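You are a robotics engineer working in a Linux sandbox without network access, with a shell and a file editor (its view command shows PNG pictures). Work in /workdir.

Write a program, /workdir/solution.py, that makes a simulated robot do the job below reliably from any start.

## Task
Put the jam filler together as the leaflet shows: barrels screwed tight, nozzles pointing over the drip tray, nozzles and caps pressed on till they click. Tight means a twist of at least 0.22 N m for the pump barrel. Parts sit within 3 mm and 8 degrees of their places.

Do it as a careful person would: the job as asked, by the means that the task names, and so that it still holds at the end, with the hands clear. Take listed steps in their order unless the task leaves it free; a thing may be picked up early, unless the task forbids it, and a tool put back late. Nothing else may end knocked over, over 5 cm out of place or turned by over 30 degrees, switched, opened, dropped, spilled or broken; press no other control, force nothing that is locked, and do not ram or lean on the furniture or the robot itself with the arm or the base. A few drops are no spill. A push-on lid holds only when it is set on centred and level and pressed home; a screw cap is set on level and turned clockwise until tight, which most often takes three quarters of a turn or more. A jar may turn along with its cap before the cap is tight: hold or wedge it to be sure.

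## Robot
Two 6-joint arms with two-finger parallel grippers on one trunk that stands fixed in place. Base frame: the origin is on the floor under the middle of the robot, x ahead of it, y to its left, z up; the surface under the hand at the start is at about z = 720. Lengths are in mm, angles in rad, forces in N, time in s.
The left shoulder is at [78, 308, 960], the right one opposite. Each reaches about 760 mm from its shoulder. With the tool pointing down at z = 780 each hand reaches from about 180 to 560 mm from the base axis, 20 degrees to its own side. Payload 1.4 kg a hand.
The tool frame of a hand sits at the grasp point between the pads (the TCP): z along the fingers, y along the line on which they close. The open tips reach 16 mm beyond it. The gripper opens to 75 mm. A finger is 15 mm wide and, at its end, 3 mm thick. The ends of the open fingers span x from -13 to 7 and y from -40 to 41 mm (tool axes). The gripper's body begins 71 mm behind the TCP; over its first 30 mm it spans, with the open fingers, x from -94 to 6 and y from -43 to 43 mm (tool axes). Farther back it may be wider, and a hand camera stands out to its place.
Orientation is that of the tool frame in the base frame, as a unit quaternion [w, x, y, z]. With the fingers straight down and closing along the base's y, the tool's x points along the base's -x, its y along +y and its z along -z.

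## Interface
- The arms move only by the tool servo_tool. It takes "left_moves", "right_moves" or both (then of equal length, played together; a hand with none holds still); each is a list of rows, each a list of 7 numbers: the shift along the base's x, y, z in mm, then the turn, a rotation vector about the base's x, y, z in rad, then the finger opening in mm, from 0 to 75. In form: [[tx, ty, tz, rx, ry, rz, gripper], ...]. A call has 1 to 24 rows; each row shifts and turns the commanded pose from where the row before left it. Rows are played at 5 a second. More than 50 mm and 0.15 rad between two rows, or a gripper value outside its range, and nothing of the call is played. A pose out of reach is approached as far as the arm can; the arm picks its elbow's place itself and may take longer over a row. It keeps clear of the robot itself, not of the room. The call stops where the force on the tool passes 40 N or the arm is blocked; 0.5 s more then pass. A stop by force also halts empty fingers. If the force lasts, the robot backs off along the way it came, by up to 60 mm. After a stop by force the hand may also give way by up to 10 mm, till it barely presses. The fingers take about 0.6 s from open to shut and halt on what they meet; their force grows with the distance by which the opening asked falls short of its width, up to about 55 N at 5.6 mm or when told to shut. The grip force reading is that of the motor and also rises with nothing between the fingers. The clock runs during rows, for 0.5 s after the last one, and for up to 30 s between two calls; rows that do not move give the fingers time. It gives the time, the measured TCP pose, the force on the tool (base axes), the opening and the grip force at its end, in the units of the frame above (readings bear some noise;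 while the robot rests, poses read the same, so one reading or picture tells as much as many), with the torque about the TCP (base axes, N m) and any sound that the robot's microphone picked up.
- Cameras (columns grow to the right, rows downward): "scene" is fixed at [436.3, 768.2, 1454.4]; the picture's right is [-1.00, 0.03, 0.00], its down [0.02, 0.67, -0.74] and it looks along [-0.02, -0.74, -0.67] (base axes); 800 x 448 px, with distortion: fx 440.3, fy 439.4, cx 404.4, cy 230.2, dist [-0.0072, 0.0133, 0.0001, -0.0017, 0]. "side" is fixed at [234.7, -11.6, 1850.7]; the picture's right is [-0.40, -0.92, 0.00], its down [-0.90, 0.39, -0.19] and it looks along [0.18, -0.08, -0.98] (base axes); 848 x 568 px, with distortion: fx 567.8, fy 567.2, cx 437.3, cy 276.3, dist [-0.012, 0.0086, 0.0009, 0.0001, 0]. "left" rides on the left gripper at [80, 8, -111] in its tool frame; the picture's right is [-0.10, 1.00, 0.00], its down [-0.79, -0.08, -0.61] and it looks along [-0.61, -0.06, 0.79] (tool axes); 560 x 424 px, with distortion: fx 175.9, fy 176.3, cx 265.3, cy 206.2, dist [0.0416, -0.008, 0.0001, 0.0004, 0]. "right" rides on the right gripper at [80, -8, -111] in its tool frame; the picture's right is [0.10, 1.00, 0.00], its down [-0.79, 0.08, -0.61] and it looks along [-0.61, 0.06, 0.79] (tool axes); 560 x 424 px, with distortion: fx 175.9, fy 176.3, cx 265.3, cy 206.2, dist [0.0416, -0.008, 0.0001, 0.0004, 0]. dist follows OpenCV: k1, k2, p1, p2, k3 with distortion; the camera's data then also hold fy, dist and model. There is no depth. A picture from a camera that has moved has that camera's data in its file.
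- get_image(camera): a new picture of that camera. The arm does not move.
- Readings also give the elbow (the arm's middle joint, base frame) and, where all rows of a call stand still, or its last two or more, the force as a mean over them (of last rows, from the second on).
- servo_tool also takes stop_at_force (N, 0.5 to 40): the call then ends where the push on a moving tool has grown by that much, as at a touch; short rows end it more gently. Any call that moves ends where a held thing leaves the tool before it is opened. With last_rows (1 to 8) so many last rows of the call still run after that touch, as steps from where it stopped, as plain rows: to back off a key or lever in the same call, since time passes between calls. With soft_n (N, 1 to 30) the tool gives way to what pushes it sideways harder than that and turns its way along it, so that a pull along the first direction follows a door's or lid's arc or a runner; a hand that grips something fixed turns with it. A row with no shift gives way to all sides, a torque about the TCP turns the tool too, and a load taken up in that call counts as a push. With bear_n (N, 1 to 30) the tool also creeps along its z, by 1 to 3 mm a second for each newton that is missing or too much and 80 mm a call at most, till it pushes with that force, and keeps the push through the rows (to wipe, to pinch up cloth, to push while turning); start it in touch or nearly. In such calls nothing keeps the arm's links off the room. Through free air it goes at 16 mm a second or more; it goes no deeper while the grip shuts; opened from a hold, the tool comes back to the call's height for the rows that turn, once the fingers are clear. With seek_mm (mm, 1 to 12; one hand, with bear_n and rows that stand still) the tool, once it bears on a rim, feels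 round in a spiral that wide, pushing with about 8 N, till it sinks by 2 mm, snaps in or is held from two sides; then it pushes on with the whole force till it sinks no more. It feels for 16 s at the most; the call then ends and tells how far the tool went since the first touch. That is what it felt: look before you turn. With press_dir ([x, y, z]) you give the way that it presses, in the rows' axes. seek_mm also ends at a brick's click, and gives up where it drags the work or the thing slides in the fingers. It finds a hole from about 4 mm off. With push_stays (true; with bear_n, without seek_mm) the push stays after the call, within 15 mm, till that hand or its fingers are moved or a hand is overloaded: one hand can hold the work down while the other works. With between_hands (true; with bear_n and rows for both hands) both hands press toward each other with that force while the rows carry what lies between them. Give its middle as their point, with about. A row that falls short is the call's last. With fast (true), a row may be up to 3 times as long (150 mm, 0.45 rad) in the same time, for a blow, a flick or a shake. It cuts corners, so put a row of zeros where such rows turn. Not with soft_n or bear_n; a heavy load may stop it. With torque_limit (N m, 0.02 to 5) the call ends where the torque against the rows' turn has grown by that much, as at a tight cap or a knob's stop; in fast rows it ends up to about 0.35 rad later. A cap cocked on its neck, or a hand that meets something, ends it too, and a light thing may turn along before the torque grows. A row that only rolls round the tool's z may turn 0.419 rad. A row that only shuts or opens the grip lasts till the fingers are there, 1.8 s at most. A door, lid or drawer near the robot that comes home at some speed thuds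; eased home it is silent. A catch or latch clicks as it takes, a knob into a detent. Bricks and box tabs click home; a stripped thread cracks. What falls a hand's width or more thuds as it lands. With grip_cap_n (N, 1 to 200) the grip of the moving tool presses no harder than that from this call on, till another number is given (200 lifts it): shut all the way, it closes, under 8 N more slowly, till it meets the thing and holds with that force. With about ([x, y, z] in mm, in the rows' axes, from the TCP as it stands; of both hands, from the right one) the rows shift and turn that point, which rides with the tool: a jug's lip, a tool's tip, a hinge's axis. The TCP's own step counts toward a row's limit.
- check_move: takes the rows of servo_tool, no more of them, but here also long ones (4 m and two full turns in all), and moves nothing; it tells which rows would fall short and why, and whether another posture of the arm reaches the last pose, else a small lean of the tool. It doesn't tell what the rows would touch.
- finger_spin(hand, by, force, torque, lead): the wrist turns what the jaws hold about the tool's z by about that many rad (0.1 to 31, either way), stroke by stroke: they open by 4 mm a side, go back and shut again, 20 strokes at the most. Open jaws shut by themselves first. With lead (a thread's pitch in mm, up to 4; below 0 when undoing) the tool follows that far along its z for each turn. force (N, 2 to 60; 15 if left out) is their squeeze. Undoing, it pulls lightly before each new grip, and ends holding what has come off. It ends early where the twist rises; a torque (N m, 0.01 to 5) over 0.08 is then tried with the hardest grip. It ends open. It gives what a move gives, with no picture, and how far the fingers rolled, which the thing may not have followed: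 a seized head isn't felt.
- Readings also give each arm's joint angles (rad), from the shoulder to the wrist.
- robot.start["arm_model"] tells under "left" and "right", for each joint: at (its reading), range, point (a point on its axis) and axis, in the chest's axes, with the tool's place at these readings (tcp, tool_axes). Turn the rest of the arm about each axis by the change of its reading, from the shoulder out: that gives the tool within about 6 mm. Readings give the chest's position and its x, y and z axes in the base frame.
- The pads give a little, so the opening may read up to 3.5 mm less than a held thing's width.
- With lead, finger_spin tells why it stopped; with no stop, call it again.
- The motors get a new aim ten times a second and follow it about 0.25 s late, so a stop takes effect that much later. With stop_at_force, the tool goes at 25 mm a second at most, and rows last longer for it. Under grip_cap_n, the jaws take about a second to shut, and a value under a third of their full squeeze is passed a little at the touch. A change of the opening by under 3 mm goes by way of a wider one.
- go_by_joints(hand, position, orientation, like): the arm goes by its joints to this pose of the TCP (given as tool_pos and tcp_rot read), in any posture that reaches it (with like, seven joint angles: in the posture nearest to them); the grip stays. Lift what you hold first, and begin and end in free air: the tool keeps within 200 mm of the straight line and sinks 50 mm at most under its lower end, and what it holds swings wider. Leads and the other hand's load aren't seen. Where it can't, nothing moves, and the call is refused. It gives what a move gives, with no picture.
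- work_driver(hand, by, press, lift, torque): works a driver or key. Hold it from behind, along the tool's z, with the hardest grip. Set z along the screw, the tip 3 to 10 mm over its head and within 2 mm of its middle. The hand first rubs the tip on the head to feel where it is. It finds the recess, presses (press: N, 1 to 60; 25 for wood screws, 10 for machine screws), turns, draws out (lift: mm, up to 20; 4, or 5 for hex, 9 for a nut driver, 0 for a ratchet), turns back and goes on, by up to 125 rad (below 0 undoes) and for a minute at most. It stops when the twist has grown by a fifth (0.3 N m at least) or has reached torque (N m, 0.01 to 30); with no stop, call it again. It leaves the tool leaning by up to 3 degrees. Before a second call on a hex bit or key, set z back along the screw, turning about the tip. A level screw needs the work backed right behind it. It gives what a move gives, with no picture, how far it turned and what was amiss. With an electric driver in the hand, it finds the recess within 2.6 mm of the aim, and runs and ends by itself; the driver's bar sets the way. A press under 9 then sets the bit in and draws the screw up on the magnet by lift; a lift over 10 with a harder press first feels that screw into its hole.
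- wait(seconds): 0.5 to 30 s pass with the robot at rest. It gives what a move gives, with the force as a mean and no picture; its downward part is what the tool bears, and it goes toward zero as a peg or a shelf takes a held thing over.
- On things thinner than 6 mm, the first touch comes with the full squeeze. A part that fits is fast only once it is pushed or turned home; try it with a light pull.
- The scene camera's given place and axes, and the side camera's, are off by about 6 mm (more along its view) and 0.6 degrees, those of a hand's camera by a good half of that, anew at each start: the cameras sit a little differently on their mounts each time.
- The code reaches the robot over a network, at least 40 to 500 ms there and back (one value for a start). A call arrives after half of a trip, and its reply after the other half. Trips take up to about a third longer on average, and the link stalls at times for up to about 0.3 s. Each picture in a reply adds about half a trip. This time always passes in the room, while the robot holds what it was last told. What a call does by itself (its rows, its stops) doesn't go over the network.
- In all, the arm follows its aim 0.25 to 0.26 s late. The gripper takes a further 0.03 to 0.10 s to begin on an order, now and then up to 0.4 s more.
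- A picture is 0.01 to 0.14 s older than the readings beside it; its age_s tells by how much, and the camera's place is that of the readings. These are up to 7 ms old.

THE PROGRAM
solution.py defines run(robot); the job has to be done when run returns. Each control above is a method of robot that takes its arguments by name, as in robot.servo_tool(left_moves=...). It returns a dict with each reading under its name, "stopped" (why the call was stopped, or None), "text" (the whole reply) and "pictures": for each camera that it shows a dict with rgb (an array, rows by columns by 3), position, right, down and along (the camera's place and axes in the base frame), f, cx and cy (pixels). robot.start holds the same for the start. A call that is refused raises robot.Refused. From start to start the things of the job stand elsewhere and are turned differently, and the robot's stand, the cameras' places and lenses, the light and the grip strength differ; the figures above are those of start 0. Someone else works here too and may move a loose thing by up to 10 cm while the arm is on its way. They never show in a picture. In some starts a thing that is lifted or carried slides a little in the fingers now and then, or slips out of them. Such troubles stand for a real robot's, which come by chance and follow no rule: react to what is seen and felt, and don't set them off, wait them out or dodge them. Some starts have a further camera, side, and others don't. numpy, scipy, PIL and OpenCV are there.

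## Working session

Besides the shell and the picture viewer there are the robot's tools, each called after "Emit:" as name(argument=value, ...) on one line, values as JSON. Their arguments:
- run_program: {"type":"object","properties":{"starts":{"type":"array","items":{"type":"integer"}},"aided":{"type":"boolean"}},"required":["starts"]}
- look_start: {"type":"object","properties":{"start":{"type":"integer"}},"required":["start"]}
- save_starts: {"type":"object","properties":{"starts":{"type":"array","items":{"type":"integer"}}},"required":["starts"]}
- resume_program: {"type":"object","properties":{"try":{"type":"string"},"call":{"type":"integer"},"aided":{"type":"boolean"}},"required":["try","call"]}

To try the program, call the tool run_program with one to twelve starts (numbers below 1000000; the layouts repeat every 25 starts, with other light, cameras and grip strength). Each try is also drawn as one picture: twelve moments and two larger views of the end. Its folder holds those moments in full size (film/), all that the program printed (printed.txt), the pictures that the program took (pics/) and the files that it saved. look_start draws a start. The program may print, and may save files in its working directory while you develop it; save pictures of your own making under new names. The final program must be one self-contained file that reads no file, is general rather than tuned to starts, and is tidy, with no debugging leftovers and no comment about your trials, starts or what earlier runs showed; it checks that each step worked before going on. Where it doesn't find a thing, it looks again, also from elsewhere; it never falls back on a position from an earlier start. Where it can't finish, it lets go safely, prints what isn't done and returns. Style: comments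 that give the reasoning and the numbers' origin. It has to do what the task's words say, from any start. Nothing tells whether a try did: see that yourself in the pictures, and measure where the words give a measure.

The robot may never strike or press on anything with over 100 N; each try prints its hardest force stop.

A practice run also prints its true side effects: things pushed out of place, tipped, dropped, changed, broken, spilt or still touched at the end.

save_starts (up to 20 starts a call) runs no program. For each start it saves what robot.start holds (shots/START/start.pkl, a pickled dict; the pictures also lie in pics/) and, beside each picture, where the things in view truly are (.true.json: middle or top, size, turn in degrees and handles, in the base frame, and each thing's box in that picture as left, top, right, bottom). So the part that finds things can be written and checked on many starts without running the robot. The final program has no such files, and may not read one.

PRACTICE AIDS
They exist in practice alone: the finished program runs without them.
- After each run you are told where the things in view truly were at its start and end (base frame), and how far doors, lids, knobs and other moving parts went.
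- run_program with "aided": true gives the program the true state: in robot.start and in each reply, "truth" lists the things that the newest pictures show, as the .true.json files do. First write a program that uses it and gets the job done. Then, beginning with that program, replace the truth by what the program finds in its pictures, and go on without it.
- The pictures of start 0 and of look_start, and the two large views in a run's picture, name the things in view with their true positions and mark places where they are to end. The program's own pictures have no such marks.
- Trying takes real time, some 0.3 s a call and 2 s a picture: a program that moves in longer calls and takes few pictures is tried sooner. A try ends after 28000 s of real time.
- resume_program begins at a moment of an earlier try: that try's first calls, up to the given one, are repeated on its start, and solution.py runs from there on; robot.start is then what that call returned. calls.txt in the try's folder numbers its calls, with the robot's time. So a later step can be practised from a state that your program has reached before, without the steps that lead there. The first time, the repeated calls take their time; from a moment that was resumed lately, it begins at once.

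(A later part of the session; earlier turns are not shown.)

```bash
cd /workdir; cat src/m8_job.py; cat dev/rig.py; cat dev/replay.py; cat dev/t4.py
```

```text
from m7_sight import *  #DEV


# --------------------------------------------------------------------------
# The job
# --------------------------------------------------------------------------

# A step of the leaflet: the part, its place on the base, and the heights of its foot over the table
# when it sits, when it first meets what it goes into, and when it is let go.
Step = namedtuple("Step", "kind at seat entry free")
STEPS = ([Step("tray", (-89.0, 0.0), 11, 17, 12)]
         + [Step("nozzle", at, 46, 59, 46) for at in NOZZLE_SOCKETS]
         + [Step("valve", at, 44.5, 66, 57) for at in NECKS]     # lower down the fingers would wedge in the neck
         + [Step("ring", at, 44.5, 66, 46.5) for at in NECKS]
         + [Step("barrel", at, 52.5, 66, 61.5) for at in NECKS]
         + [Step("piston", at, 66.5, 122.5, 69) for at in NECKS]
         + [Step("bar", (0.0, 0.0), 141.3, 164.5, 142)]
         + [Step("cap", at, 149.5, 164.5, 149.5) for at in NECKS]
         + [Step("hopper", HOPPER_SOCKET, 44.5, 64, 46), Step("follower", HOPPER_SOCKET, 90.5, 162.5, 98),
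            Step("lid", HOPPER_SOCKET, 155.5, 162.5, 155.5)])
CLICKS = ("nozzle", "cap")
ROD_TIP = (0.0, 0.0, 98.0)
DOWNWARD = [0, 0, -1]
FULL_GRIP = 200


class Job:
    def __init__(self, robot):
        self.arms = Arms(robot)
        self.world, self.sight = self.arms.world, Sight(self.arms)
        self.fitted = {}            # step: the part that sits there
        self.plan = self.origin = None      # for the part in hand: how it is held, and where it stood

    # ---- where things belong

    def seated(self, kind, at=None):
        return [part for step, part in self.fitted.items() if step.kind == kind and at in (None, step.at)]

    def place(self, step, height):
        """The part's pose in the base's frame with its foot at this height. Pistons and hopper have play,
        so what goes onto them is aimed at them as they stand."""
        if step.kind in ("bar", "cap"):
            tips = [apply(p.pose, ROD_TIP) for p in self.seated("piston", step.at if step.kind == "cap" else None)]
            along = tips[0] - tips[-1]
            return shift(*np.mean(tips, 0)[:2], height) @ turn(2, np.arctan2(along[1], along[0]))
        if step.kind in ("follower", "lid"):
            hopper = self.seated("hopper")[0].pose
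            return shift(*apply(hopper, (0, 0, height - hopper[2, 3]))[:2], height)
        return shift(*step.at, height) @ turn(2, np.pi / 2 if step.kind == "tray" else 0)

    def goal(self, step, height):
        return self.world.pose(self.sight.base) @ self.place(step, height)

    def on_base(self, part):
        return inv(self.world.pose(self.sight.base)) @ self.world.pose(part)

    def report(self, tag, step, part):  #DEV
        T = self.on_base(part); d = between(self.place(step, T[2, 3]), T); r = self.arms.reply; h = part.holder  #DEV
        self.arms.robot.log(f"  {tag} t{r['time_s']:.0f} off{d[:2]} z{T[2, 3]:.1f} lean{np.degrees(T[:2, 2])}" + ("" if part.kind in ROUND else f" yaw{np.degrees(wrap(2 * d[5]) / 2):.1f}"), self.sight.tell(part), f"F{r[h + '_ft_force']} w{r[h + '_width']}" if h in HANDS else "", r.get("heard", ""), "|", self.arms.robot.true(part.kind, self.world.pose(part)))  #DEV

    # ---- taking up

    def take(self, part, plan):
        arms, world, hand, grip = self.arms, self.world, plan.hand, plan.grip

        def above(height):
            return shift(0, 0, height) @ world.pose(part) @ plan.take @ grip.pose

        arms.travel(hand, above(50), grip.opening)
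        self.sight.confirm(hand, part)
        arms.go(hand, above(16))
        self.sight.confirm(hand, part)
        arms.home_in(hand, above(0), [FINGERTIPS], 1.6)
        arms.stay(hand, opening=0, grip_cap_n=FULL_GRIP)
        # The pads give, so the opening reads up to 3.5 mm less than the part's width.
        if not max(grip.width - 4, 0.8) < world.width[hand] < grip.width + 3:
            self.let_go(hand, part, grip.opening)
            raise Trouble(f"the {part.kind} wasn't gripped as meant")
        # The pads have centred the part and turned it parallel to themselves; the rest of its pose is as it was.
        self.origin = world.pose(part)
        meant, found = inv(grip.pose), inv(world.tool(hand)) @ world.pose(part) @ plan.take
        held = apply(grip.pose, FINGERTIPS)
        pivot = apply(found, held) * (1, 0, 1)
        pose = turn(1, between(meant, found)[4]) @ meant
        world.put(part, hand, shift(pivot - apply(pose, held)) @ pose, np.zeros(6))
        world.doubt(part, [1, 0.4, 1, 0.02, 0.03, 0.02], pivot)
        arms.rise(hand, 45)
        self.sight.check_hold(hand, part)

    def let_go(self, hand, part, opening):
        self.arms.stay(hand, opening=min(opening, 75))
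        if part.holder == hand:
            self.world.hand_over(part, None)
        self.arms.rise(hand, 45)

    # ---- setting in

    def bring(self, step, part, hand, grip):
        """Carry the part over its place. Returns which of its twins is to be set in."""
        held = Grip(inv(part.pose), *grip[1:])
        site = Site(self.world, hand, part, self.goal(step, step.free), self.headroom(step), [held])
        cost, twin = site.best(0, grip.release)
        if not np.isfinite(cost):
            raise Trouble(f"the {part.kind} can't be set in as it is held")
        self.arms.travel(hand, self.goal(step, step.entry + 22) @ twin @ inv(part.pose))
        self.sight.check_filler(self.sight.check_hold(hand, part))
        self.report("brought", step, part)  #DEV
        return twin

    @staticmethod
    def headroom(step):
        return max(step.entry + 22 - step.free, 35)

    def enter(self, step, part, hand, twin):
        """Get the part past the rim. All fits have about a millimetre of play, so the aim has to be better
        than that. If it catches, feel round for the hole; failing that, back off and aim anew.
        Returns the command's trim."""
        arms, world = self.arms, self.world

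        def aim(height):
            return self.goal(step, height) @ twin @ inv(part.pose)

        def sunk():
            return step.entry - self.on_base(part)[2, 3]

        ends = [(-60.0, 0, 0), (60.0, 0, 0)] if step.kind == "bar" else [(0.0, 0, 0)]
        deep = min(8, step.entry - step.free + 3)
        for _ in range(4):
            arms.go(hand, aim(step.entry + 8), pace=8)
            arms.anchor(hand)
            self.sight.check_filler(self.sight.check_hold(hand, part))
            trim = arms.home_in(hand, aim(step.entry + 3.5), apply(part.pose, ends), 1.5)
            self.sight.check_hold(hand, part)
            self.report("by hand", step, part)  #DEV
            if step.entry > 100:
                self.sight.look("scene")        # from the side, which shows what the hand's camera can't: distance
                self.report("by scene", step, part)  #DEV
            trim = arms.home_in(hand, aim(step.entry + 2.5), apply(part.pose, ends), 0.7, trim)
            self.report("aimed", step, part)  #DEV
            arms.go(hand, stepped(aim(step.entry - deep), trim), pace=3)
            self.report("pushed", step, part)  #DEV
            heard = arms.reply.get("heard", "")
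            # A rim that holds the part up bends the arm, which the motors read as 2 mm of way.
            if sunk() < 3.5:
                arms.stay(hand, 3, bear_n=4, seek_mm=4, press_dir=DOWNWARD)
                heard += arms.reply.get("heard", "")
                trim = np.zeros(6)
                self.report("sought", step, part)  #DEV
            self.sight.touched(part)
            if sunk() > 3.5 or "snap" in heard:
                return trim, heard
            for piston in self.seated("piston") if step.kind in ("bar", "cap") else ():
                world.doubt(piston, [0.5, 0.5, 0, 0.01, 0.01, 0])
        raise Trouble(f"the {part.kind} doesn't go in")

    def press(self, step, part, hand):
        """Press the part down till it clicks."""
        for force in (14, 20, 28):
            self.arms.stay(hand, 8, bear_n=force, press_dir=DOWNWARD)
            self.report(f"pressed {force}", step, part)  #DEV
            if "snap" in self.arms.reply.get("heard", ""):
                return
        raise Trouble(f"the {part.kind} doesn't click")

    def set_in(self, step, part, hand, grip):
        arms, world = self.arms, self.world
        twin = self.bring(step, part, hand, grip)
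        trim, heard = self.enter(step, part, hand, twin)
        if step.kind in CLICKS:
            if "snap" not in heard:
                self.press(step, part, hand)
        elif self.on_base(part)[2, 3] > step.free + 1:
            arms.line(hand, stepped(self.goal(step, step.free - 1) @ twin @ inv(part.pose), trim), pace=5, stop_at_force=9)
            self.report("lowered", step, part)  #DEV
        # The hand is to rest where it is, or it would spring aside as it opens.
        arms.line(hand, world.tool(hand))
        if step.kind == "barrel":
            self.sight.check_hold(hand, part)
            self.report("on neck", step, part)  #DEV
            self.screw(step, part, hand, grip)
        else:
            arms.stay(hand, opening=grip.release)
        world.put(part, self.sight.base, self.place(step, step.seat) @ twin, [1, 1, 1.5, 0.02, 0.02, 0.03])
        self.fitted[step], part.fitted = part, True
        self.sight.touched()
        arms.rise(hand, 40)
        self.sight.look(hand)
        self.report("left", step, part)  #DEV

    # ---- screwing

    def stroke_plan(self, step, part, hand):
        """The grip with which this hand can turn the barrel farthest in one stroke, and the headings
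        at which the stroke begins and ends."""
        ways, best = grips("barrel"), (-np.inf, None, 0, 0)
        site = Site(self.world, hand, part, self.goal(step, step.seat), 12, ways)
        headings = wrap(yaw_of(twins("barrel")))
        order = np.argsort(headings)
        for i, grip in enumerate(ways):
            free = site.costs[i] < 2.4
            if free.any():
                free[free] = clearance(self.world, hand, site.poses[0, i, free], site.q[0, i, free], grip.opening, part) > 3
                for run in np.split(order, np.flatnonzero(~free[order])):
                    run = headings[run[free[run]]]
                    if len(run) > 3:
                        middle, half = (run[0] + run[-1]) / 2, min((run[-1] - run[0]) / 2, 1.2)
                        best = max(best, (2 * half - abs(grip.tilt), grip, middle + half, middle - half), key=lambda b: b[0])
        if best[1] is None:
            raise Trouble("no room to turn the barrel")
        return best[1:]

    def screw(self, step, part, hand, held):
        """Turn the barrel down, stroke by stroke. The arms reach it only leaning, so the whole hand swings
        round its axis. It is tight when the twist stops two strokes running."""
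        arms, world = self.arms, self.world
        grip, first, last = self.stroke_plan(step, part, hand)

        def at(heading):
            # 2 mm deeper in the pads than for carrying, lest its corners wedge it out at their edge
            return self.goal(step, part.pose[2, 3]) @ turn(2, heading) @ shift(2, 0, 0) @ grip.pose

        def heading():
            return yaw_of(inv(self.goal(step, 0)) @ world.tool(hand) @ inv(grip.pose))

        def swing(to, **options):
            angles = np.linspace(heading(), to, int(abs(to - heading()) / 0.12) + 2)[1:]
            return arms.play(hand, [forward(hand, world.joints_for(hand, at(a))[0]) for a in angles], **options)

        arms.stay(hand, opening=held.opening)
        world.put(part, self.sight.base, self.place(step, step.free), [0.3, 0.3, 1, 0.005, 0.005, 0])
        stops = 0
        for _ in range(int(30 / (first - last)) + 4):       # the thread has three turns; allow for half as much again
            arms.go(hand, at(heading()))
            if swing(first):
                raise Trouble("the hand was stopped beside the barrel")
            arms.anchor(hand)
            world.doubt(part, [0, 0, 1.2, 0, 0, 0])
            self.sight.touched()
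            self.sight.look(hand)
            arms.go(hand, at(first))
            # The pads slip at about 0.4 N m under 22 N, which spares the thread and doesn't turn the base along.
            arms.stay(hand, 3, opening=0, grip_cap_n=22)
            stopped = swing(last, torque_limit=0.26)
            self.report(f"stroke {np.degrees(first - heading()):.0f} M{arms.reply[hand + '_torque'][2]} {(stopped or '')[30:70]}", step, part)  #DEV
            arms.stay(hand, opening=grip.opening)
            stops = stops + 1 if stopped and part.pose[2, 3] < step.seat + 2.5 else 0
            if stops == 2:
                return
        raise Trouble("the barrel doesn't get tight")

    # ---- the whole

    def fit_part(self, step):
        arms, world = self.arms, self.world
        if self.plan is None or not arms.load(self.plan.hand):
            loose = [t for t in self.sight.loose() if t.kind == step.kind]
            if not loose:
                raise Trouble(f"the {step.kind} isn't to be seen")
            plans = [(best_plan(world, t, world.pose(t), self.goal(step, step.free), self.headroom(step)), t) for t in loose]
            plan, part = min(plans, key=lambda p: p[0].cost)
            if not plan.hand:
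                raise Trouble(f"there is no way to get the {step.kind} to its place")
            self.plan = plan
            self.arms.robot.log(f"### {STEPS.index(step)} {step.kind} {plan.hand} tilt {np.degrees(plan.grip.tilt):.0f} cost {plan.cost:.1f} at", world.pose(part)[:3, 3])  #DEV
            self.take(part, plan)
        self.set_in(step, arms.load(self.plan.hand), self.plan.hand, self.plan.grip)

    def recover(self):
        """Get the hand clear, and see how things stand now."""
        arms, near = self.arms, None
        if self.plan:
            hand = self.plan.hand
            near = self.world.tool(hand)[:3, 3]
            if not arms.load(hand) and not arms.opening[hand]:
                arms.stay(hand, opening=self.plan.grip.release)
            arms.rise(hand, 40)
        self.sight.survey(near)

    def run(self):
        self.sight.survey()
        for step in STEPS:
            self.arms.robot.checkpoint(self, f"{STEPS.index(step)}")  #DEV
            for attempt in range(4):
                try:
                    if attempt:
                        self.recover()
                    self.fit_part(step)
                except Trouble as trouble:
                    self.arms.robot.trouble(trouble, step.kind)  #DEV
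                    print(trouble)
                if step in self.fitted:
                    break
            else:
                return
        for hand in HANDS:
            self.arms.park(hand)
"""dev helpers for running on the robot: call log, checkpoints, truth"""
from util import *
from m8_job import *
import os,json
class Tap:
    def __init__(s,robot,n0=0):
        s.r=robot; s.start=robot.start; s.Refused=robot.Refused; s.n=n0; s.f=open('calls.pkl','wb'); s.truth=robot.start.get('truth'); s.t=open('log.txt','w',buffering=1)
        pickle.dump(('start',{},s.slim(robot.start)),s.f)
    def slim(s,r):
        r=dict(r); r['pictures']={c:{k:v for k,v in p.items() if k!='rgb'} for c,p in r.get('pictures',{}).items()}; return r
    def __getattr__(s,name):
        def call(**k):
            r=getattr(s.r,name)(**k); s.n+=1; pickle.dump((name,k,s.slim(r)),s.f); s.f.flush()
            if r.get('truth'):
                s.truth=r['truth']
            if r.get('stopped') and 'torque grew' not in r['stopped']: s.log('   stop',r['stopped'][:90])
            if r.get('heard','snap')!='snap': s.log('   heard',r['heard'])
            return r
        return call
    def moved(s,h,way,before,read,r,opt):
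        with open('moves.pkl','ab') as f: pickle.dump((s.n,h,way,before,read,r['time_s'],r[h+'_ft_force'],r['stopped'],opt,r[h+'_width']),f)
    def checkpoint(s,job,name,**extra):
        A=job.arms; A.robot=None; A.__dict__.pop('view',None); rp=A.reply; A.reply=s.slim(rp); A.world.__dict__.pop('last',None)
        pickle.dump((job,s.n,extra),open(f'cp_{name}.pkl','wb')); A.robot=s; A.reply=rp; s.log('== cp',name)
    def true(s,kind,T):
        mid=apply(T,SHAPES[kind].ball[0]); C=[t for t in s.truth or [] if NAME[t['name']]==kind and norm(np.array(t['centre'])-mid)<30]
        if not C: return ''
        t=min(C,key=lambda t:norm(np.array(t['centre'])-mid)); return f"d{(np.array(t['centre'])-mid)[:2]} z{t['foot_top_z'][0]-720:.0f} tilt{t['tilt']}"
    def trouble(s,t,kind):
        s.log('TROUBLE',t,[(x['centre'],x['foot_top_z'],x['tilt']) for x in s.truth or [] if NAME[x['name']]==kind])
    def log(s,*a): print(s.n,*a,file=s.t)
def sounds(r):
    import re
    return [l[:110].replace('the commanded pose is now the measured one','').replace('tool went since the first touch','went') for l in r['text'].split('\n') if not re.match(r'(time_s|left|right|chest|truth|stopped)',l) and l.strip()]
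def restore(robot,path):
    job,n,extra=pickle.load(open(path,'rb')); job.arms.robot=Tap(robot,n)
    for t in job.world.things: t.shape=SHAPES[t.kind]
    return job,extra
LOOSE=[8,8,.3,.003,.003,.08]
def truth_init(A):
    w=A.world; R=A.robot
    for h in HANDS: A.follow(h,[inverse(h,shift(0,0,0)@park_pose(h))[0]])
    V=[]; tr={}
    for t in R.start['truth']: tr[t['name'],tuple(t['centre'])]=t
    for c in ('scene','side'):
        if c in R.start['pictures']:
            V.append(A.picture(c))
            for t in R.truth: tr[t['name'],tuple(t['centre'])]=t
    T=candidates(w,V,'base',(400,650,-200,250),1)[0][1]; b=np.round((T[:2,3]-(15,0))/50)*50+(15,0)
    base=w.put(Thing('base',None),None,on_table(*b),[4,4,.3,.002,.002,.02]); w.things.append(Thing('room',np.eye(4),base))
    tp=true_poses(tr.values()); noz=[T for k,T in tp if k=='nozzle']; hop=[T for k,T in tp if k=='hopper']
    Rk=on_table(*hop[0][:2,3],yaw_of(noz[0])); w.put(Thing('rack',None),None,Rk,[2,2,.3,.002,.002,.02])
    tp=[x for x in tp if x[0]!='nozzle']+[('nozzle',Rk@shift(*a,10)) for a in NOZZLE_HOLDERS]
    for k,T in tp: w.put(Thing(k,None),None,T,[1,1,.3,.003,.003,.02])
    for v in V:
        w.fit(v,spreads=(8,5,3,2,1.3,.9)); w.drop_slot(v)
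    for h,p,hd,tl in (('left',(340,330,960),0,-.1),('left',(440,400,925),.35,.15),('left',(450,130,920),-.3,.2),('left',None,0,0),('right',(340,-280,960),0,-.1),('right',(430,-110,935),.35,.15),('right',(420,-340,930),-.3,.1)):
        if p is None: A.park(h); continue
        A.follow(h,[inverse(h,shift(p)@tool(hd,tl))[0]]); s=A.look(h); R.log('survey',h,bool(s))
    return base
def rel_truth(A,kind,near):
    """true pose of the thing of this kind nearest to a point"""
    C=[t for t in A.robot.truth if NAME[t['name']]==kind]
    if not C: return 'not in view'
    t=min(C,key=lambda t:norm(np.array(t['centre'])-near)); return f"c{t['centre']} z{t['foot_top_z']} yaw{t['yaw']} tilt{t['tilt']}"
"""replay a recorded run through the current code, leniently"""
from rig import *
import glob,calls
class End(Exception): pass
def sig(n,k):
    if n!='servo_tool': return n,k.get('camera')
    h='left' if 'left_moves' in k else 'right'
    return n,h,round(k[h+'_moves'][-1][6])==0,tuple(sorted(a for a in k if a in('bear_n','seek_mm','torque_limit','grip_cap_n')))
class Replay:
    Refused=End
    def __init__(s,run,n):
        s.dir=glob.glob(f'/workdir/runs/{run}*')[0]; s.L=calls.load(run); s.i=n
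        pics=sorted((p for p in glob.glob(s.dir+'/pics/*.png') if not p.split('/')[-1].startswith('000')),key=lambda p:int(p.split('/')[-1].split('_')[0]))
        s.pic=dict(zip([i for i,l in enumerate(s.L) if l[0]=='get_image'],pics)); s.start=s.L[0][2]; s.last=s.L[n][2]; s.tap=None
    def __getattr__(s,name):
        def call(**k):
            want=sig(name,k); plain=lambda g:g[0]=='go_by_joints' or g[0]=='servo_tool' and not g[3]
            j=s.i+1
            while j<len(s.L) and sig(*s.L[j][:2])!=want and (plain(sig(*s.L[j][:2])) or s.L[j][1].get('camera')=='scene') and not plain(want): j+=1
            if j>=len(s.L): raise End('end')
            if sig(*s.L[j][:2])!=want:
                if plain(want): s.tap.n=s.i-1; return dict(s.last,stopped=None)
                raise End(f'diverged at {s.i}: {want}')
            if name=='get_image' and j>s.i+1: s.job.arms.note(next(s.L[m][2] for m in range(j-1,0,-1) if s.L[m][0]!='get_image'))
            s.i=j; s.tap.n=j-1; r=s.L[j][2]
            if name=='get_image':
                c=k['camera']; return dict(r,pictures={c:dict(r['pictures'][c],rgb=cv2.imread(s.pic[j])[:,:,::-1])})
            s.last=r; return r
        return call
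def setup(run,step,out='/tmp/rp'):
    d=glob.glob(f'/workdir/runs/{run}*')[0]; os.makedirs(out,exist_ok=True); os.chdir(out)
    job,n,_=pickle.load(open(f'{d}/cp_{step}.pkl','rb')); R=Replay(run,n); R.job=job; job.arms.robot=R.tap=Tap(R,n); R.tap.truth=R.last.get('truth')
    for t in job.world.things: t.shape=SHAPES[t.kind]
    job.fitted={STEPS[i]:p for i,p in enumerate(job.fitted.values())}
    return job,R
from t3 import *
from m8_job import *
import json
B=pickle.load(open('bases.pkl','rb'))
def truth_world(s):
    st=pickle.load(open(f'../shots/{s}/start.pkl','rb')); w=start_world(st)
    tr={}
    for c in st['pictures']:
        J=json.load(open(f'../shots/{s}/pics/000_{c}.true.json'))
        for t in (J if isinstance(J,list) else J['things']): tr[t['name'],tuple(t['centre'])]=t
    st['truth']=list(tr.values())
    b=B[s][:2,3]; b=np.round((b-(15,0))/50)*50+(15,0)
    base=w.put(Thing('base',None),None,on_table(*b),[1]*6); w.things.append(Thing('room',np.eye(4),base))
    tp=true_poses(st['truth']); noz=[T for k,T in tp if k=='nozzle']; hop=[T for k,T in tp if k=='hopper']
    if hop:
        R=on_table(*hop[0][:2,3],yaw_of(noz[0]) if noz else 0); w.put(Thing('rack',None),None,R,[1]*6)
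        tp=[x for x in tp if x[0]!='nozzle']+[('nozzle',R@shift(*a,10)) for a in NOZZLE_HOLDERS]
    for k,T in tp: w.put(Thing(k,None),None,T,[1]*6)
    for h in HANDS: w.read(h,shift(215,330*SIDE[h],1000)@tool(0,0))
    return w,base
if __name__=='__main__':
  for s in map(int,sys.argv[1:]):
    w,base=truth_world(s); out=f'{s} {base.pose[:2,3]}'; t0=time.time()
    for st in STEPS:
        kind=st.kind; pl=lambda z: shift(*st.at,z)@turn(2,np.pi/2*(kind in('tray','bar'))); C=[t for t in w.things if t.kind==kind and t.holder is None]
        if not C: w.put(Thing(kind,None),base,pl(st.seat),[1]*6); out+=f' {kind[:3]}?'; continue
        P=[(best_plan(w,t,w.pose(t),base.pose@pl(st.free),Job.headroom(st)),t) for t in C]; p,t=min(P,key=lambda x:x[0].cost)
        out+=f' {kind[:3]}'+(f'{p.hand[0].upper()}{np.degrees(p.grip.tilt):.0f}/{p.cost:.0f}' if np.isfinite(p.cost) else 'XXX%s'%w.pose(t)[:2,3].round())
        t.holder,t.pose=base,pl(st.seat)
    print(out,f'[{time.time()-t0:.0f}s]',flush=True)
```

View /workdir/start0/pics/000_scene.png

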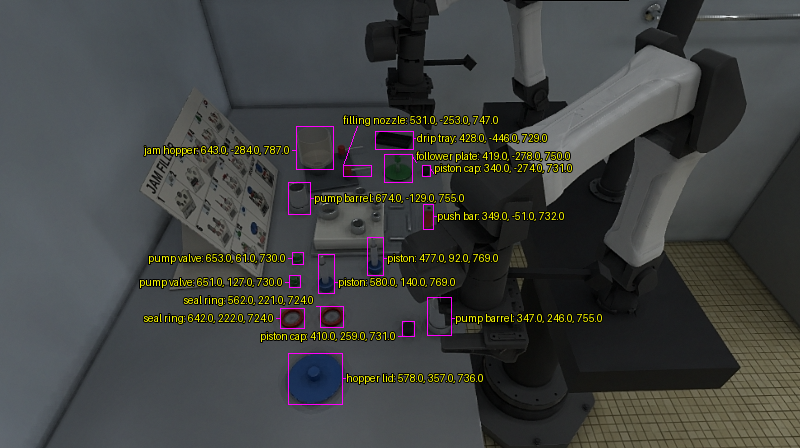

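```bash
cd /workdir/dev; export OMP_NUM_THREADS=1 OPENBLAS_NUM_THREADS=1; (python t4.py $(seq 0 12) > /tmp/t4a.txt 2>&1 &); python t4.py $(seq 13 24) > /tmp/t4b.txt 2>&1; sleep 20; cat /tmp/t4a.txt /tmp/t4b.txt
```

```text
0 [515. -50.] traR0/3 nozR30/2 nozR35/3 valL45/7 valL50/7 rinL20/5 rinL35/6 barL20/0 barR40/1 pisL25/3 pisL40/3 barR25/1 capL25/2 capR15/2 hopR35/1 folR40/1 lidL45/2 [10s]
1 [515. -50.] traR0/3 nozR30/2 nozR35/3 valL20/5 valL35/6 rinL20/5 rinR30/6 barL20/0 barL40/1 pisL25/3 pisL40/3 barR35/2 capL25/2 capR15/2 hopR35/1 folR40/1 lidL45/2 [11s]
2 [515.   0.] traR0/3 nozR30/2 nozR35/3 valL20/5 valL45/7 rinL15/5 rinL30/5 barL15/0 barL30/1 pisL25/3 pisL35/3 barR30/1 capL20/2 capL35/2 hopR40/1 folL45/2 lidL40/1 [11s]
3 [515.   0.] traR0/3 nozR30/2 nozR35/3 valL15/5 valL30/5 rinL15/5 rinL30/5 barL15/0 barL30/1 pisL20/2 pisR50/4 barR30/1 capL20/2 capR20/2 hopR40/1 folR45/2 lidL40/1 [10s]
4 [515. -50.] traR0/3 nozR30/2 nozR35/3 valL20/5 valL35/6 rinL20/5 rinL35/6 barL20/0 barL40/1 pisL40/3 pisL45/3 barR25/1 capL25/2 capR15/2 hopR35/1 folR40/1 lidL45/2 [10s]
5 [465. -50.] traR0/3 nozR30/2 nozR35/3 valL10/5 valR0/5 rinL10/5 rinL25/5 barL15/0 barL35/1 pisL20/2 pisL35/3 barR20/1 capR20/2 capR25/2 hopR20/0 folR30/1 lidL40/1 [17s]
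6 [465. 150.] traR10/4 nozL30/2 nozR30/2 valL0/5 valL5/5 rinL0/5 rinL10/5 barL0/0 barL5/0 pisL10/2 pisL30/3 barL15/1 capL5/1 capL20/2 hopL45/2 folL20/0 lidL20/0 [15s]
7 [465. -50.] traR0/3 nozR30/2 nozR35/3 valL10/5 valL30/6 rinL10/5 rinR0/5 barL15/0 barL35/1 pisL20/2 pisL35/3 barR20/1 capL20/2 capR10/1 hopR20/0 folR30/1 lidL40/1 [19s]
8 [515.  50.] traR5/3 nozR30/2 nozR35/3 valL10/5 valL20/5 rinL10/5 rinL20/5 barL10/0 barL25/0 pisL20/2 pisL50/4 barL25/1 capL15/2 capL30/2 hopR45/2 folR50/4 lidL35/1 [12s]
9 [465.  50.] traR0/3 nozR30/2 nozR35/3 valL0/5 valR10/5 rinL0/5 rinL10/5 barL5/0 barL15/0 pisL15/2 pisL35/3 barL20/1 capL10/1 capL20/2 hopR35/1 folL30/1 lidL25/1 [17s]
10 [515.   0.] traR0/3 nozR30/2 nozR35/3 valL15/5 valL30/5 rinL35/6 rinL30/6 barL15/0 barL30/1 pisL20/2 pisL45/3 barR40/2 capL20/2 capR20/2 hopR40/1 folL45/2 lidL40/1 [11s]
11 [465.   0.] traR0/3 nozR30/2 nozR35/3 valL5/5 valR5/5 rinL5/5 rinL20/5 barL10/0 barL20/0 pisL15/2 pisR40/3 barR25/1 capL15/2 capR15/2 hopR30/1 folR35/1 lidL30/1 [17s]
12 [515. 100.] traL10/3 nozR30/2 nozL40/3 valL20/5 valL40/6 rinL5/5 rinL30/5 barL10/0 barL20/0 pisL35/3 pisL50/4 barL20/0 capL15/2 capR30/2 hopR50/2 folL35/1 lidL35/1 [9s]
13 [ 465. -100.] traR0/3 nozR30/2 nozR35/3 valR15/5 valL35/6 rinL15/5 rinL35/6 barL20/0 barR25/1 pisL25/3 pisR25/3 barR15/1 capR15/2 capR25/2 hopR20/0 folR25/0 lidL45/2 [15s]
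14 [465. 150.] traR10/3 nozL30/2 nozR30/2 valL0/5 valL5/5 rinL0/5 rinL0/5 barL0/0 barL20/0 pisL30/3 pisL35/3 barL15/1 capL5/1 capL10/1 hopR50/2 folL20/0 lidL25/0 [13s]
15 [465. 100.] traR0/3 nozL30/2 nozR30/2 valL0/5 valL30/5 rinL0/5 rinL5/5 barL5/0 barL10/0 pisL10/2 pisL20/2 barL15/1 capL10/1 capL15/2 hopR40/1 folR45/2 lidL25/0 [13s]
16 [465.  50.] traR0/3 nozR30/2 nozL35/2 valL0/5 valL15/5 rinL0/5 rinL10/5 barL5/0 barL25/0 pisL15/2 pisL20/2 barL20/1 capL10/1 capR20/2 hopR35/1 folL30/1 lidL25/1 [15s]
17 [515. 100.] traL0/3 nozR30/2 nozL35/2 valL5/5 valL30/5 rinL5/5 rinL40/6 barL10/0 barL20/0 pisL15/2 pisL35/3 barL25/1 capL15/2 capL25/2 hopR50/2 folL50/4 lidL35/1 [9s]
18 [465.   0.] traR0/3 nozR30/2 nozR35/3 valL5/5 valL20/5 rinL5/5 rinL35/9 barL10/0 barL20/0 pisL15/2 pisR45/3 barR25/1 capL15/2 capL25/2 hopR30/1 folR35/1 lidL30/1 [15s]
19 [465.   0.] traR0/3 nozR30/2 nozR35/3 valL20/5 valL35/6 rinL5/5 rinL20/5 barL10/0 barL20/0 pisL20/2 pisL30/3 barL25/1 capL15/2 capR15/2 hopR30/1 folL35/1 lidL30/1 [17s]
20 [515.   0.] traR0/3 nozR30/2 nozR35/3 valL15/5 valXXX[676.   3.] rinL15/5 rinL30/5 barL20/0 barL40/1 pisL20/2 pisL40/3 barL30/1 capL20/2 capR20/2 hopR40/1 folL45/2 lidL40/1 [11s]
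21 [515.  50.] traR0/3 nozR30/2 nozR35/3 valL35/6 valL40/6 rinL10/5 rinL20/5 barL15/0 barL25/0 pisL20/2 pisL40/3 barL35/2 capL15/2 capR25/2 hopR45/2 folR50/4 lidL35/1 [10s]
22 [565.  50.] traR10/3 nozR30/2 nozR35/3 valL20/5 valL30/5 rinL20/5 rinL30/5 barL30/1 barL55/2 pisL25/3 pisL50/4 barL35/1 capL25/2 capR35/2 hopR55/2 folR55/8 lidL45/2 [9s]
23 [465.   0.] traR0/3 nozR30/2 nozR35/3 valL5/5 valL30/5 rinL5/5 rinL20/5 barL10/0 barL20/0 pisL15/2 pisL40/3 barR25/1 capR25/2 capR35/2 hopR30/1 folR35/1 lidL30/1 [13s]
24 [465.   0.] traR0/3 nozR30/2 nozR35/3 valL5/5 valL35/6 rinL5/5 rinR25/5 barL10/0 barL20/0 pisL15/2 pisL35/3 barL25/1 capL15/2 capR15/2 hopR30/1 folR35/1 lidL30/1 [18s]
```

```bash
cd /workdir; ls runs | tail -14; sed -n 1,200p runs/018_start105/log.txt | cut -c1-210 | head -150
```

```text
016_start0
017_start0
018_start100
018_start101
018_start102
018_start103
018_start104
018_start105
018_start106
018_start107
018_start108
018_start109
018_start110
018_start111
3    find base 0.55 [470.  -47.5] 
3    find lid 0.57 [378.5 368.5] d[-1.5  0.5] z0 tilt0
3    find follower 0.50 [ 411. -268.] d[-4. -2.] z0 tilt0
3    find rack 0.65 [ 583.9 -269.1] 
3    find ring 0.57 [308.5 226.5] d[-2.5 -0.5] z0 tilt0
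3    find ring 0.57 [406. 243.] d[-2.  0.] z0 tilt0
3    find piston 0.52 [493.5 278. ] d[-1.5 -4. ] z0 tilt0
3    find piston 0.50 [546.  219.5] d[-2.  -2.5] z0 tilt0
3    find valve 0.43 [367.5 192.5] d[-2.5 -0.5] z0 tilt0
3    find valve 0.41 [ 315.  -161.5] d[-4.  -1.5] z0 tilt0
5    vantage left [340. 330. 960.] 1 True
7    vantage left [440. 400. 925.] 0 True
9    vantage left [610. 340. 920.] 1 True
11    vantage left [590. 110. 920.] 0 True
13    vantage left [430. 110. 925.] 0 True
16    vantage right [ 340. -280.  960.] 1 True
18    vantage right [ 430. -110.  935.] 0 True
20    vantage right [ 590. -120.  930.] 0 True
22    vantage right [ 430. -340.  930.] 0 True
22    trace base 0.62
22    trace rack 0.66
22    find bar 0.69 [301.  -49.5] d[ 3.  -2.5] z0 tilt0
22    find tray 0.62 [ 307.7 -273.8] d[ 1.3 -1.2] z0 tilt0
22    find cap 0.79 [424. 150.] d[ 5. -2.] z0 tilt0
22    find cap 0.79 [373. 123.] d[ 4. -1.] z0 tilt0
22    find barrel 0.52 [674. 244.] d[ 6. -2.] z0 tilt0
22    find barrel 0.48 [525.5 130. ] d[ 4.5 -2. ] z0 tilt0
22 == cp 0
22 ### 0 tray right tilt 0 cost 3.0 at [ 306.9 -274.1  719.5]
27     home 1 [[0.8, 0.8, -0.9]] [0. 0. 0.]
30    SLID tray 0.52>0.63 [ 1.6  0.  -1.5 -0.   6.  -0. ] d[ 4.  -1.1] z42 tilt0
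32   brought t78 off[-0.1 -2.5] z39.8 lean[-0.3  0.7] yaw0.6 part 27/0.78 filler 0.80/57 L0 F[-0.1, -0.4, 0.9] w1.7  | d[ 3.6 -1.1] z39 tilt1
34    SLID tray 0.51>0.63 [ 1.7  0.   0.1 -0.   6.  -0. ] d[ 4.7 -1.2] z24 tilt1
40     home 6 [[-1.2, 0.2, 0.4]] [-0.7  1.5  0.4]
41   by hand t88 off[1.4 0. ] z19.7 lean[-0.5  0.1] yaw-0.4 part 28/0.86 filler 0.78/60 L0 F[-0.8, -0.3, 0.8] w1.7  | d[ 6.2 -1.5] z20 tilt1
43     home 2 [[-0.3, 0.3, 0.2]] [-0.8  1.8  0.3]
43   aimed t90 off[ 0.3 -0.3] z19.3 lean[-0.2  0.2] yaw-0.3 part 28/0.86 filler 0.78/60 L0 F[-1.9, -0.4, 0.5] w1.7  | d[ 6.2 -1.2] z20 tilt1
44   pushed t92 off[-1.2  0.2] z9.7 lean[0.3 0.2] yaw-0.4 part 28/0.86 filler 0.78/60 L0 F[-3.0, -1.7, 1.0] w1.7  | d[ 5.6 -1.6] z11 tilt0
48   left t96 off[2.  0.6] z10.1 lean[-0.1  1.2] yaw-1.2 part 33/0.91 filler 0.84/101 L0   | d[ 3.  -2.1] z11 tilt0
48 == cp 1
48 ### 1 nozzle right tilt 35 cost 2.4 at [ 502.1 -322.7  729.3]
55     home 3 [[0.0, -0.7, -0.6]] [ 1.  -0.7 -1.3]
60   brought t116 off[-2.  -2.9] z83.9 lean[0.  0.6] yaw0.6 part 33/0.85 filler 0.90/162 L0 F[-0.2, 0.0, 0.7] w19.3  | 
64     home 2 [[0.2, 1.1, -0.9]] [0.9 1.6 0. ]
65   by hand t122 off[-0.2 -1.3] z63.1 lean[-0.3  0.3] yaw-0.0 part 33/1.00 filler 0.87/167 L0 F[-1.9, -1.5, 0.1] w19.3  | 
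70     home 5 [[-0.6, -0.2, -0.1]] [ 0.9  2.8 -0.4]
70   aimed t128 off[0.6 0.2] z61.6 lean[ 0.  -0.2] yaw0.1 part 33/1.00 filler 0.87/167 L0 F[1.5, -0.1, 0.8] w19.3  | 
71   pushed t129 off[0.2 0. ] z52.9 lean[0.1 0.1] yaw0.0 part 33/1.00 filler 0.87/167 L0 F[-0.2, -1.2, 2.7] w19.3  | 
72   pressed 14 t132 off[ 0.4 -0.2] z45.4 lean[-0.  0.] yaw-0.0 part 33/1.00 filler 0.87/167 L0 F[-5.3, -3.1, 14.0] w19.3 snap | 
77   left t137 off[ 0.1 -0.4] z46.4 lean[-0.3 -0.2] yaw-0.1 part 44/0.85 filler 0.87/212 L0   | 
77 == cp 2
77 ### 2 nozzle right tilt 35 cost 2.9 at [ 501.4 -213.1  729.2]
83     home 2 [[0.9, -0.6, -0.2]] [ 0.5 -0.4 -0.5]
88   brought t154 off[-1.  -2.3] z83.5 lean[0.5 0.2] yaw0.3 part 31/0.82 filler 0.90/192 L0 F[-0.2, 1.0, 0.6] w19.7  | d[ 4.5 -1.2] z84 tilt0
93     home 3 [[1.1, 0.2, 0.3]] [ 2.4  1.1 -0.4]
94   by hand t160 off[-1.2 -0.3] z61.5 lean[0.2 0.4] yaw0.3 part 31/0.74 filler 0.86/196 L0 F[-0.8, -2.2, 0.2] w19.7  | d[ 3.7 -1.4] z62 tilt0
95     home 1 [[0.4, 0.4, -0.1]] [ 2.4  1.1 -0.4]
95   aimed t162 off[-0.4 -0.4] z61.6 lean[0.2 0.2] yaw0.3 part 31/0.74 filler 0.86/196 L0 F[-2.0, -2.1, 1.5] w19.7  | d[ 3.9 -1.2] z62 tilt0
96   pushed t163 off[ 0.1 -1.3] z53.0 lean[-0.1  0.5] yaw0.1 part 31/0.74 filler 0.86/196 L0 F[-0.5, -0.2, 4.4] w19.7  | d[ 3.5 -0.4] z53 tilt0
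97   pressed 14 t166 off[ 0.7 -2.5] z44.9 lean[-0.2  0.9] yaw0.0 part 31/0.74 filler 0.86/196 L0 F[-6.5, -2.0, 17.4] w19.7 snap | d[3.  0.6] z46 tilt1
102   left t170 off[ 0.4 -0. ] z46.2 lean[0.1 0.5] yaw0.8 part 44/0.83 filler 0.86/243 L0   | d[ 3.3 -1.5] z47 tilt1
102 == cp 3
102 ### 3 valve right tilt 10 cost 4.8 at [ 308.3 -161.7  720.6]
108     home 2 [[0.2, 1.1, -0.1]] [-0.2  0.9 -0.7]
113   brought t190 off[-1.7 -2.3] z89.2 lean[-0.  -0.1] part 16/1.00 filler 0.79/257 L0 F[-0.5, -0.8, 1.1] w11.9  | d[ 2.7 -2.1] z89 tilt1
117     home 2 [[-0.8, -1.0, -1.0]] [ 0.8  0.2 -0.6]
118   by hand t196 off[1.3 1.7] z70.2 lean[-0.4 -0.3] part 16/0.63 filler 0.77/250 L0 F[-3.4, -4.1, -0.2] w11.9  | d[ 3.8 -2.2] z70 tilt1
126     home 8 [[-1.7, -1.4, -2.2]] [-0.2 -1.5 -0.7]
126   aimed t204 off[1.7 1.4] z70.7 lean[-0.2 -0.2] part 16/0.63 filler 0.77/250 L0 F[-4.5, -4.4, 0.0] w11.9  | d[ 3.3 -1.9] z70 tilt1
127   pushed t206 off[ 0.1 -0.8] z58.1 lean[-0.   0.1] part 16/0.63 filler 0.77/250 L0 F[2.1, 1.0, -0.3] w11.9  | d[ 2.9 -1.7] z57 tilt2
128   lowered t207 off[ 0.2 -0.7] z56.2 lean[-0.   0.1] part 16/0.63 filler 0.77/250 L0 F[1.4, 2.3, 0.3] w11.9  | d[ 2.8 -1.8] z55 tilt2
132   left t211 off[0.6 0. ] z45.3 lean[ 0.1 -0. ] part 14/0.26 filler 0.80/285 L0   | d[ 2.8 -1.6] z45 tilt0
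132 == cp 4
132 ### 4 valve right tilt 25 cost 5.2 at [361.  194.1 720.4]
144     home 8 [[0.9, 0.0, 1.6]] [-0.   0.2  1.3]
147 TROUBLE the valve wasn't gripped as meant [([465.0, 11.0, 775.0], [765.0, 785.0], 0), ([366.0, 194.0, 730.0], [720.0, 740.0], 0)]
153    vantage left [430. 110. 925.] 0 True
155    vantage left [340. 330. 960.] 0 True
157    vantage left [440. 400. 925.] 0 True
157    trace base 0.59
157    trace rack 0.65
157 ### 4 valve right tilt 25 cost 5.2 at [361.4 194.7 720.4]
166     home 3 [[-0.3, 0.4, -0.1]] [ 0.5  1.8 -1.1]
169    SLID valve 0.29>0.51 [-1.5  0.  -1.5  0.   0.   0. ] d[ 6.2 -1.2] z38 tilt2
171   brought t279 off[-1.4  4.2] z91.8 lean[ 0.4 -0. ] part 17/1.00 filler 0.81/242 L0 F[0.4, -0.2, 0.8] w12.3  | d[ 2.5 -2.4] z92 tilt2
175     home 2 [[1.0, 0.5, 1.3]] [ 0.9  0.5 -0.1]
176   by hand t284 off[ 0.1 -0.2] z68.5 lean[0.4 0.2] part 17/0.97 filler 0.77/238 L0 F[0.2, 0.4, 0.8] w12.3  | d[ 2.1 -2.1] z69 tilt2
184     home 8 [[0.0, 0.4, -0.8]] [-0.  -0.2  2.7]
184   aimed t293 off[-0.  -0.4] z69.3 lean[ 0. -0.] part 17/0.97 filler 0.77/238 L0 F[-1.4, -1.5, -1.0] w12.3  | d[ 2.2 -2.8] z69 tilt2
185   pushed t295 off[-0.6 -0.8] z62.5 lean[0.2 0.1] part 17/0.97 filler 0.77/238 L0 F[-0.2, 0.5, 1.4] w12.3  | d[ 2.8 -2.4] z63 tilt2
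186   lowered t296 off[-0.4 -1. ] z60.8 lean[-0.  -0.1] part 17/0.97 filler 0.77/238 L0 F[0.4, 0.2, 1.2] w12.3  | d[ 2.6 -2.2] z61 tilt2
190   left t299 off[ 0.3 -0.1] z45.0 lean[0.  0.1] part 13/0.35 filler 0.77/258 L0   | d[ 3.5 -1.5] z45 tilt0
190 == cp 5
190 ### 5 ring left tilt 10 cost 4.8 at [301.4 228.1 720.4]
198     home 3 [[1.4, 0.5, -0.9]] [ 1.5  0.5 -1.2]
203   brought t325 off[1.1 2.6] z88.9 lean[ 0.4 -0.1] part 56/0.91 filler 0.83/254 L0 F[0.2, -0.5, 1.4] w43.9  | d[ 2.8 -1.3] z89 tilt1
207     home 2 [[1.3, -0.1, -1.4]] [ 0.7 -0.3 -0.8]
208   by hand t330 off[-0.5  0.6] z71.1 lean[0.2 0.1] part 56/0.88 filler 0.79/258 L0 F[-1.6, 1.6, 0.6] w43.9  | d[ 3.4 -1.4] z71 tilt0
216     home 8 [[-0.6, -0.3, 1.6]] [ 1.2 -0.1  1. ]
216   aimed t339 off[0.6 0.3] z66.9 lean[0.1 0. ] part 56/0.88 filler 0.79/258 L0 F[-1.1, 2.4, -1.2] w43.9  | d[ 2.3 -1.1] z66 tilt1
217   pushed t340 off[ 0.6 -0.7] z62.3 lean[-0.1  0.2] part 56/0.88 filler 0.79/258 L0 F[-0.6, 0.2, 1.5] w43.9  | d[ 3.3 -1.2] z62 tilt0
218   lowered t342 off[-0.4 -0.1] z49.4 lean[-0.2  0.1] part 56/0.88 filler 0.79/258 L0 F[-1.0, 0.6, 0.3] w43.9  | d[ 4.2 -0.7] z49 tilt0
222   left t346 off[-0.   0.4] z44.7 lean[ 0.1 -0. ] part 42/0.92 filler 0.84/309 L0   | d[ 3.9 -1.7] z45 tilt0
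222 == cp 6
222 ### 6 ring left tilt 25 cost 5.2 at [399.2 244.4 719.9]
230     home 4 [[1.5, 0.3, -0.4]] [ 2.4  0.1 -1.4]
235   brought t367 off[0.3 5.9] z86.5 lean[ 0.5 -0.7] part 52/0.96 filler 0.77/289 L0 F[0.0, 0.3, 1.1] w43.8  | d[ 3.2 -2. ] z87 tilt1
240     home 3 [[0.5, -1.4, -0.2]] [ 0.6 -2.  -1. ]
241   by hand t373 off[1.2 2.3] z70.0 lean[-0.2 -0.2] part 52/0.96 filler 0.78/264 L0 F[-5.1, 4.0, 1.0] w43.8  | d[ 3.3 -1.4] z71 tilt1
249     home 8 [[0.4, 0.3, 0.6]] [-1.3  0.5  0.8]
249   aimed t382 off[-0.4 -0.3] z67.9 lean[0.2 0.1] part 52/0.96 filler 0.78/264 L0 F[3.9, -4.8, 0.4] w43.8  | d[ 2.9 -0.8] z66 tilt1
250   pushed t384 off[-0.7 -0.3] z60.1 lean[0.  0.2] part 52/0.96 filler 0.78/264 L0 F[2.1, -2.2, 0.4] w43.8  | d[ 3.2 -0.8] z59 tilt0
251   lowered t385 off[-0.8  0.2] z51.6 lean[-0.1  0.2] part 52/0.96 filler 0.78/264 L0 F[-0.3, -0.4, 1.4] w43.8  | d[ 3.4 -1.3] z51 tilt0
255   left t389 off[-0.2  0.1] z44.0 lean[-0.2  0.1] part 38/0.84 filler 0.78/321 L0   | d[ 2.6 -1. ] z45 tilt0
255 == cp 7
255 ### 7 barrel left tilt 15 cost 0.2 at [525.3 130.5 719. ]
262     home 3 [[0.4, 0.0, -0.0]] [ 1.7  0.4 -1.1]
267   brought t407 off[-2.9  2.9] z89.3 lean[ 0.3 -0.1] part 64/0.70 filler 0.78/258 L0 F[0.7, -0.6, -0.7] w40.6  | d[ 3.3 -1.6] z90 tilt1
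272     home 3 [[1.1, -0.4, 0.2]] [ 1.7 -1.2 -1.1]
273   by hand t413 off[0.2 0.5] z68.3 lean[0.1 0.1] part 64/0.70 filler 0.76/266 L0 F[-3.7, 2.4, -1.8] w40.6  | d[ 3.4 -2.3] z69 tilt1
281     home 8 [[-0.5, 0.7, 0.7]] [1.6 0.7 0.9]
281   aimed t422 off[ 0.5 -0.7] z67.8 lean[-0.   0.2] part 64/0.70 filler 0.76/266 L0 F[0.3, -0.6, -1.1] w40.6  | d[ 4.1 -1.2] z68 tilt1
282   pushed t423 off[-0.6  0.1] z60.9 lean[0.1 0.3] part 64/0.70 filler 0.76/266 L0 F[2.1, -2.3, 4.6] w40.6  | d[ 4.2 -2. ] z62 tilt0
284   on neck t424 off[ 0.8 -0.5] z60.7 lean[-0.8  1.1] part 64/0.68 filler 0.81/264 L0 F[4.3, -2.7, 3.5] w40.6  | d[ 3.4 -2.1] z62 tilt0
291   stroke 135 M0.08  t441 off[ 0.2 -0.1] z60.6 lean[ 0.  -0.1] part 71/0.67 filler 0.75/385 L0   | d[ 3.7 -2.7] z61 tilt0
298   stroke 136 M0.08  t458 off[ 0.2 -0.1] z59.6 lean[ 0. -0.] part 73/0.64 filler 0.75/384 L0   | d[ 3.7 -2.6] z60 tilt0
305   stroke 135 M0.07  t475 off[ 0.3 -0.1] z58.4 lean[ 0. -0.] part 73/0.65 filler 0.75/383 L0   | d[ 3.7 -2.6] z59 tilt0
312   stroke 135 M0.03  t491 off[ 0.4 -0.1] z57.2 lean[-0. -0.] part 73/0.64 filler 0.75/385 L0   | d[ 3.6 -2.6] z57 tilt0
319   stroke 135 M0.02  t508 off[ 0.4 -0.1] z56.2 lean[ 0. -0.] part 72/0.65 filler 0.76/384 L0   | d[ 3.5 -2.5] z56 tilt0
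326   stroke 137 M0.03  t526 off[ 0.4 -0.1] z55.0 lean[ 0. -0.] part 73/0.67 filler 0.75/385 L0   | d[ 3.6 -2.4] z55 tilt0
333   stroke 135 M0.03  t542 off[ 0.4 -0.1] z53.9 lean[-0. -0.] part 72/0.64 filler 0.76/384 L0   | d[ 3.5 -2.5] z54 tilt0
340   stroke 135 M0.23  t559 off[ 0.4 -0.1] z52.8 lean[ 0. -0.] part 72/0.67 filler 0.74/384 L0   | d[ 3.5 -2.6] z53 tilt0
347   stroke 20 M-0.16 the torque grew by the amount asked; the t573 off[ 0.5 -0.1] z51.4 lean[ 0. -0.] part 71/0.65 filler 0.74/382 L0   | d[ 3.5 -2.5] z53 tilt0
355   stroke 22 M-0.13 the torque grew by the amount asked; the t585 off[ 0.5 -0.1] z51.8 lean[ 0. -0.] part 72/0.67 filler 0.74/380 L0   | d[ 3.6 -2.5] z53 tilt0
359   left t589 off[ 0.4 -0. ] z53.0 lean[-1.9 -0.8] part 64/0.68 filler 0.82/373 L0   | d[ 4.7 -1.9] z53 tilt0
359 == cp 8
359 ### 8 barrel left tilt 35 cost 1.0 at [675.1 244.  718.7]
365     home 2 [[0.5, -0.1, -0.6]] [ 1.1 -0.5 -0.9]
368    SLID barrel 0.41>0.55 [ 0.  0. -3.  0.  0.  0.] d[ 3.9 -1.9] z36 tilt1
368    no match left
370   brought t607 off[-5.3  6.5] z82.2 lean[ 1.3 -1.3] part 58/0.83 filler 0.73/233 L0 F[1.0, -0.7, 0.1] w40.6  | d[ 4.1 -3. ] z81 tilt3
375     home 3 [[0.7, -1.1, 1.2]] [ 3.1 -1.8  0.3]
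376   by hand t613 off[-0.5  1.6] z67.1 lean[ 0.3 -0.3] part 60/0.83 filler 0.76/222 L0 F[1.2, -2.0, -0.1] w40.6  | d[ 4.  -3.7] z66 tilt1
384     home 8 [[-2.0, 1.6, -1.1]] [ 2.3 -1.4  2.1]
384   aimed t622 off[ 2.  -1.6] z69.6 lean[-0.3  0.4] part 60/0.83 filler 0.76/222 L0 F[0.8, 0.8, -0.8] w40.6  | d[ 4.8 -2.9] z68 tilt1
385   pushed t624 off[-1.8  0.6] z62.1 lean[0.3 0. ] part 60/0.83 filler 0.76/222 L0 F[-5.5, 6.8, 2.6] w40.6  | d[ 5.2 -2.9] z62 tilt0
387   on neck t625 off[-0.2  0.3] z62.4 lean[-0.3  1. ] part 58/0.81 filler 0.71/213 L0 F[0.9, 0.4, 0.7] w40.5  | d[ 3.9 -3. ] z62 tilt0
394   stroke 103 M0.03  t639 off[-0.  0.] z61.7 lean[ 0.1 -0. ] part 72/0.82 filler 0.78/378 L0   | d[ 3.7 -1.9] z61 tilt0
401   stroke 103 M0.09  t654 off[-0.1  0. ] z60.8 lean[ 0.3 -0. ] part 71/0.83 filler 0.77/378 L0   | d[ 3.7 -2. ] z60 tilt0
408   stroke 104 M0.03  t670 off[-0.1  0. ] z59.9 lean[0.3 0. ] part 72/0.80 filler 0.77/377 L0   | d[ 3.7 -1.9] z59 tilt0
```

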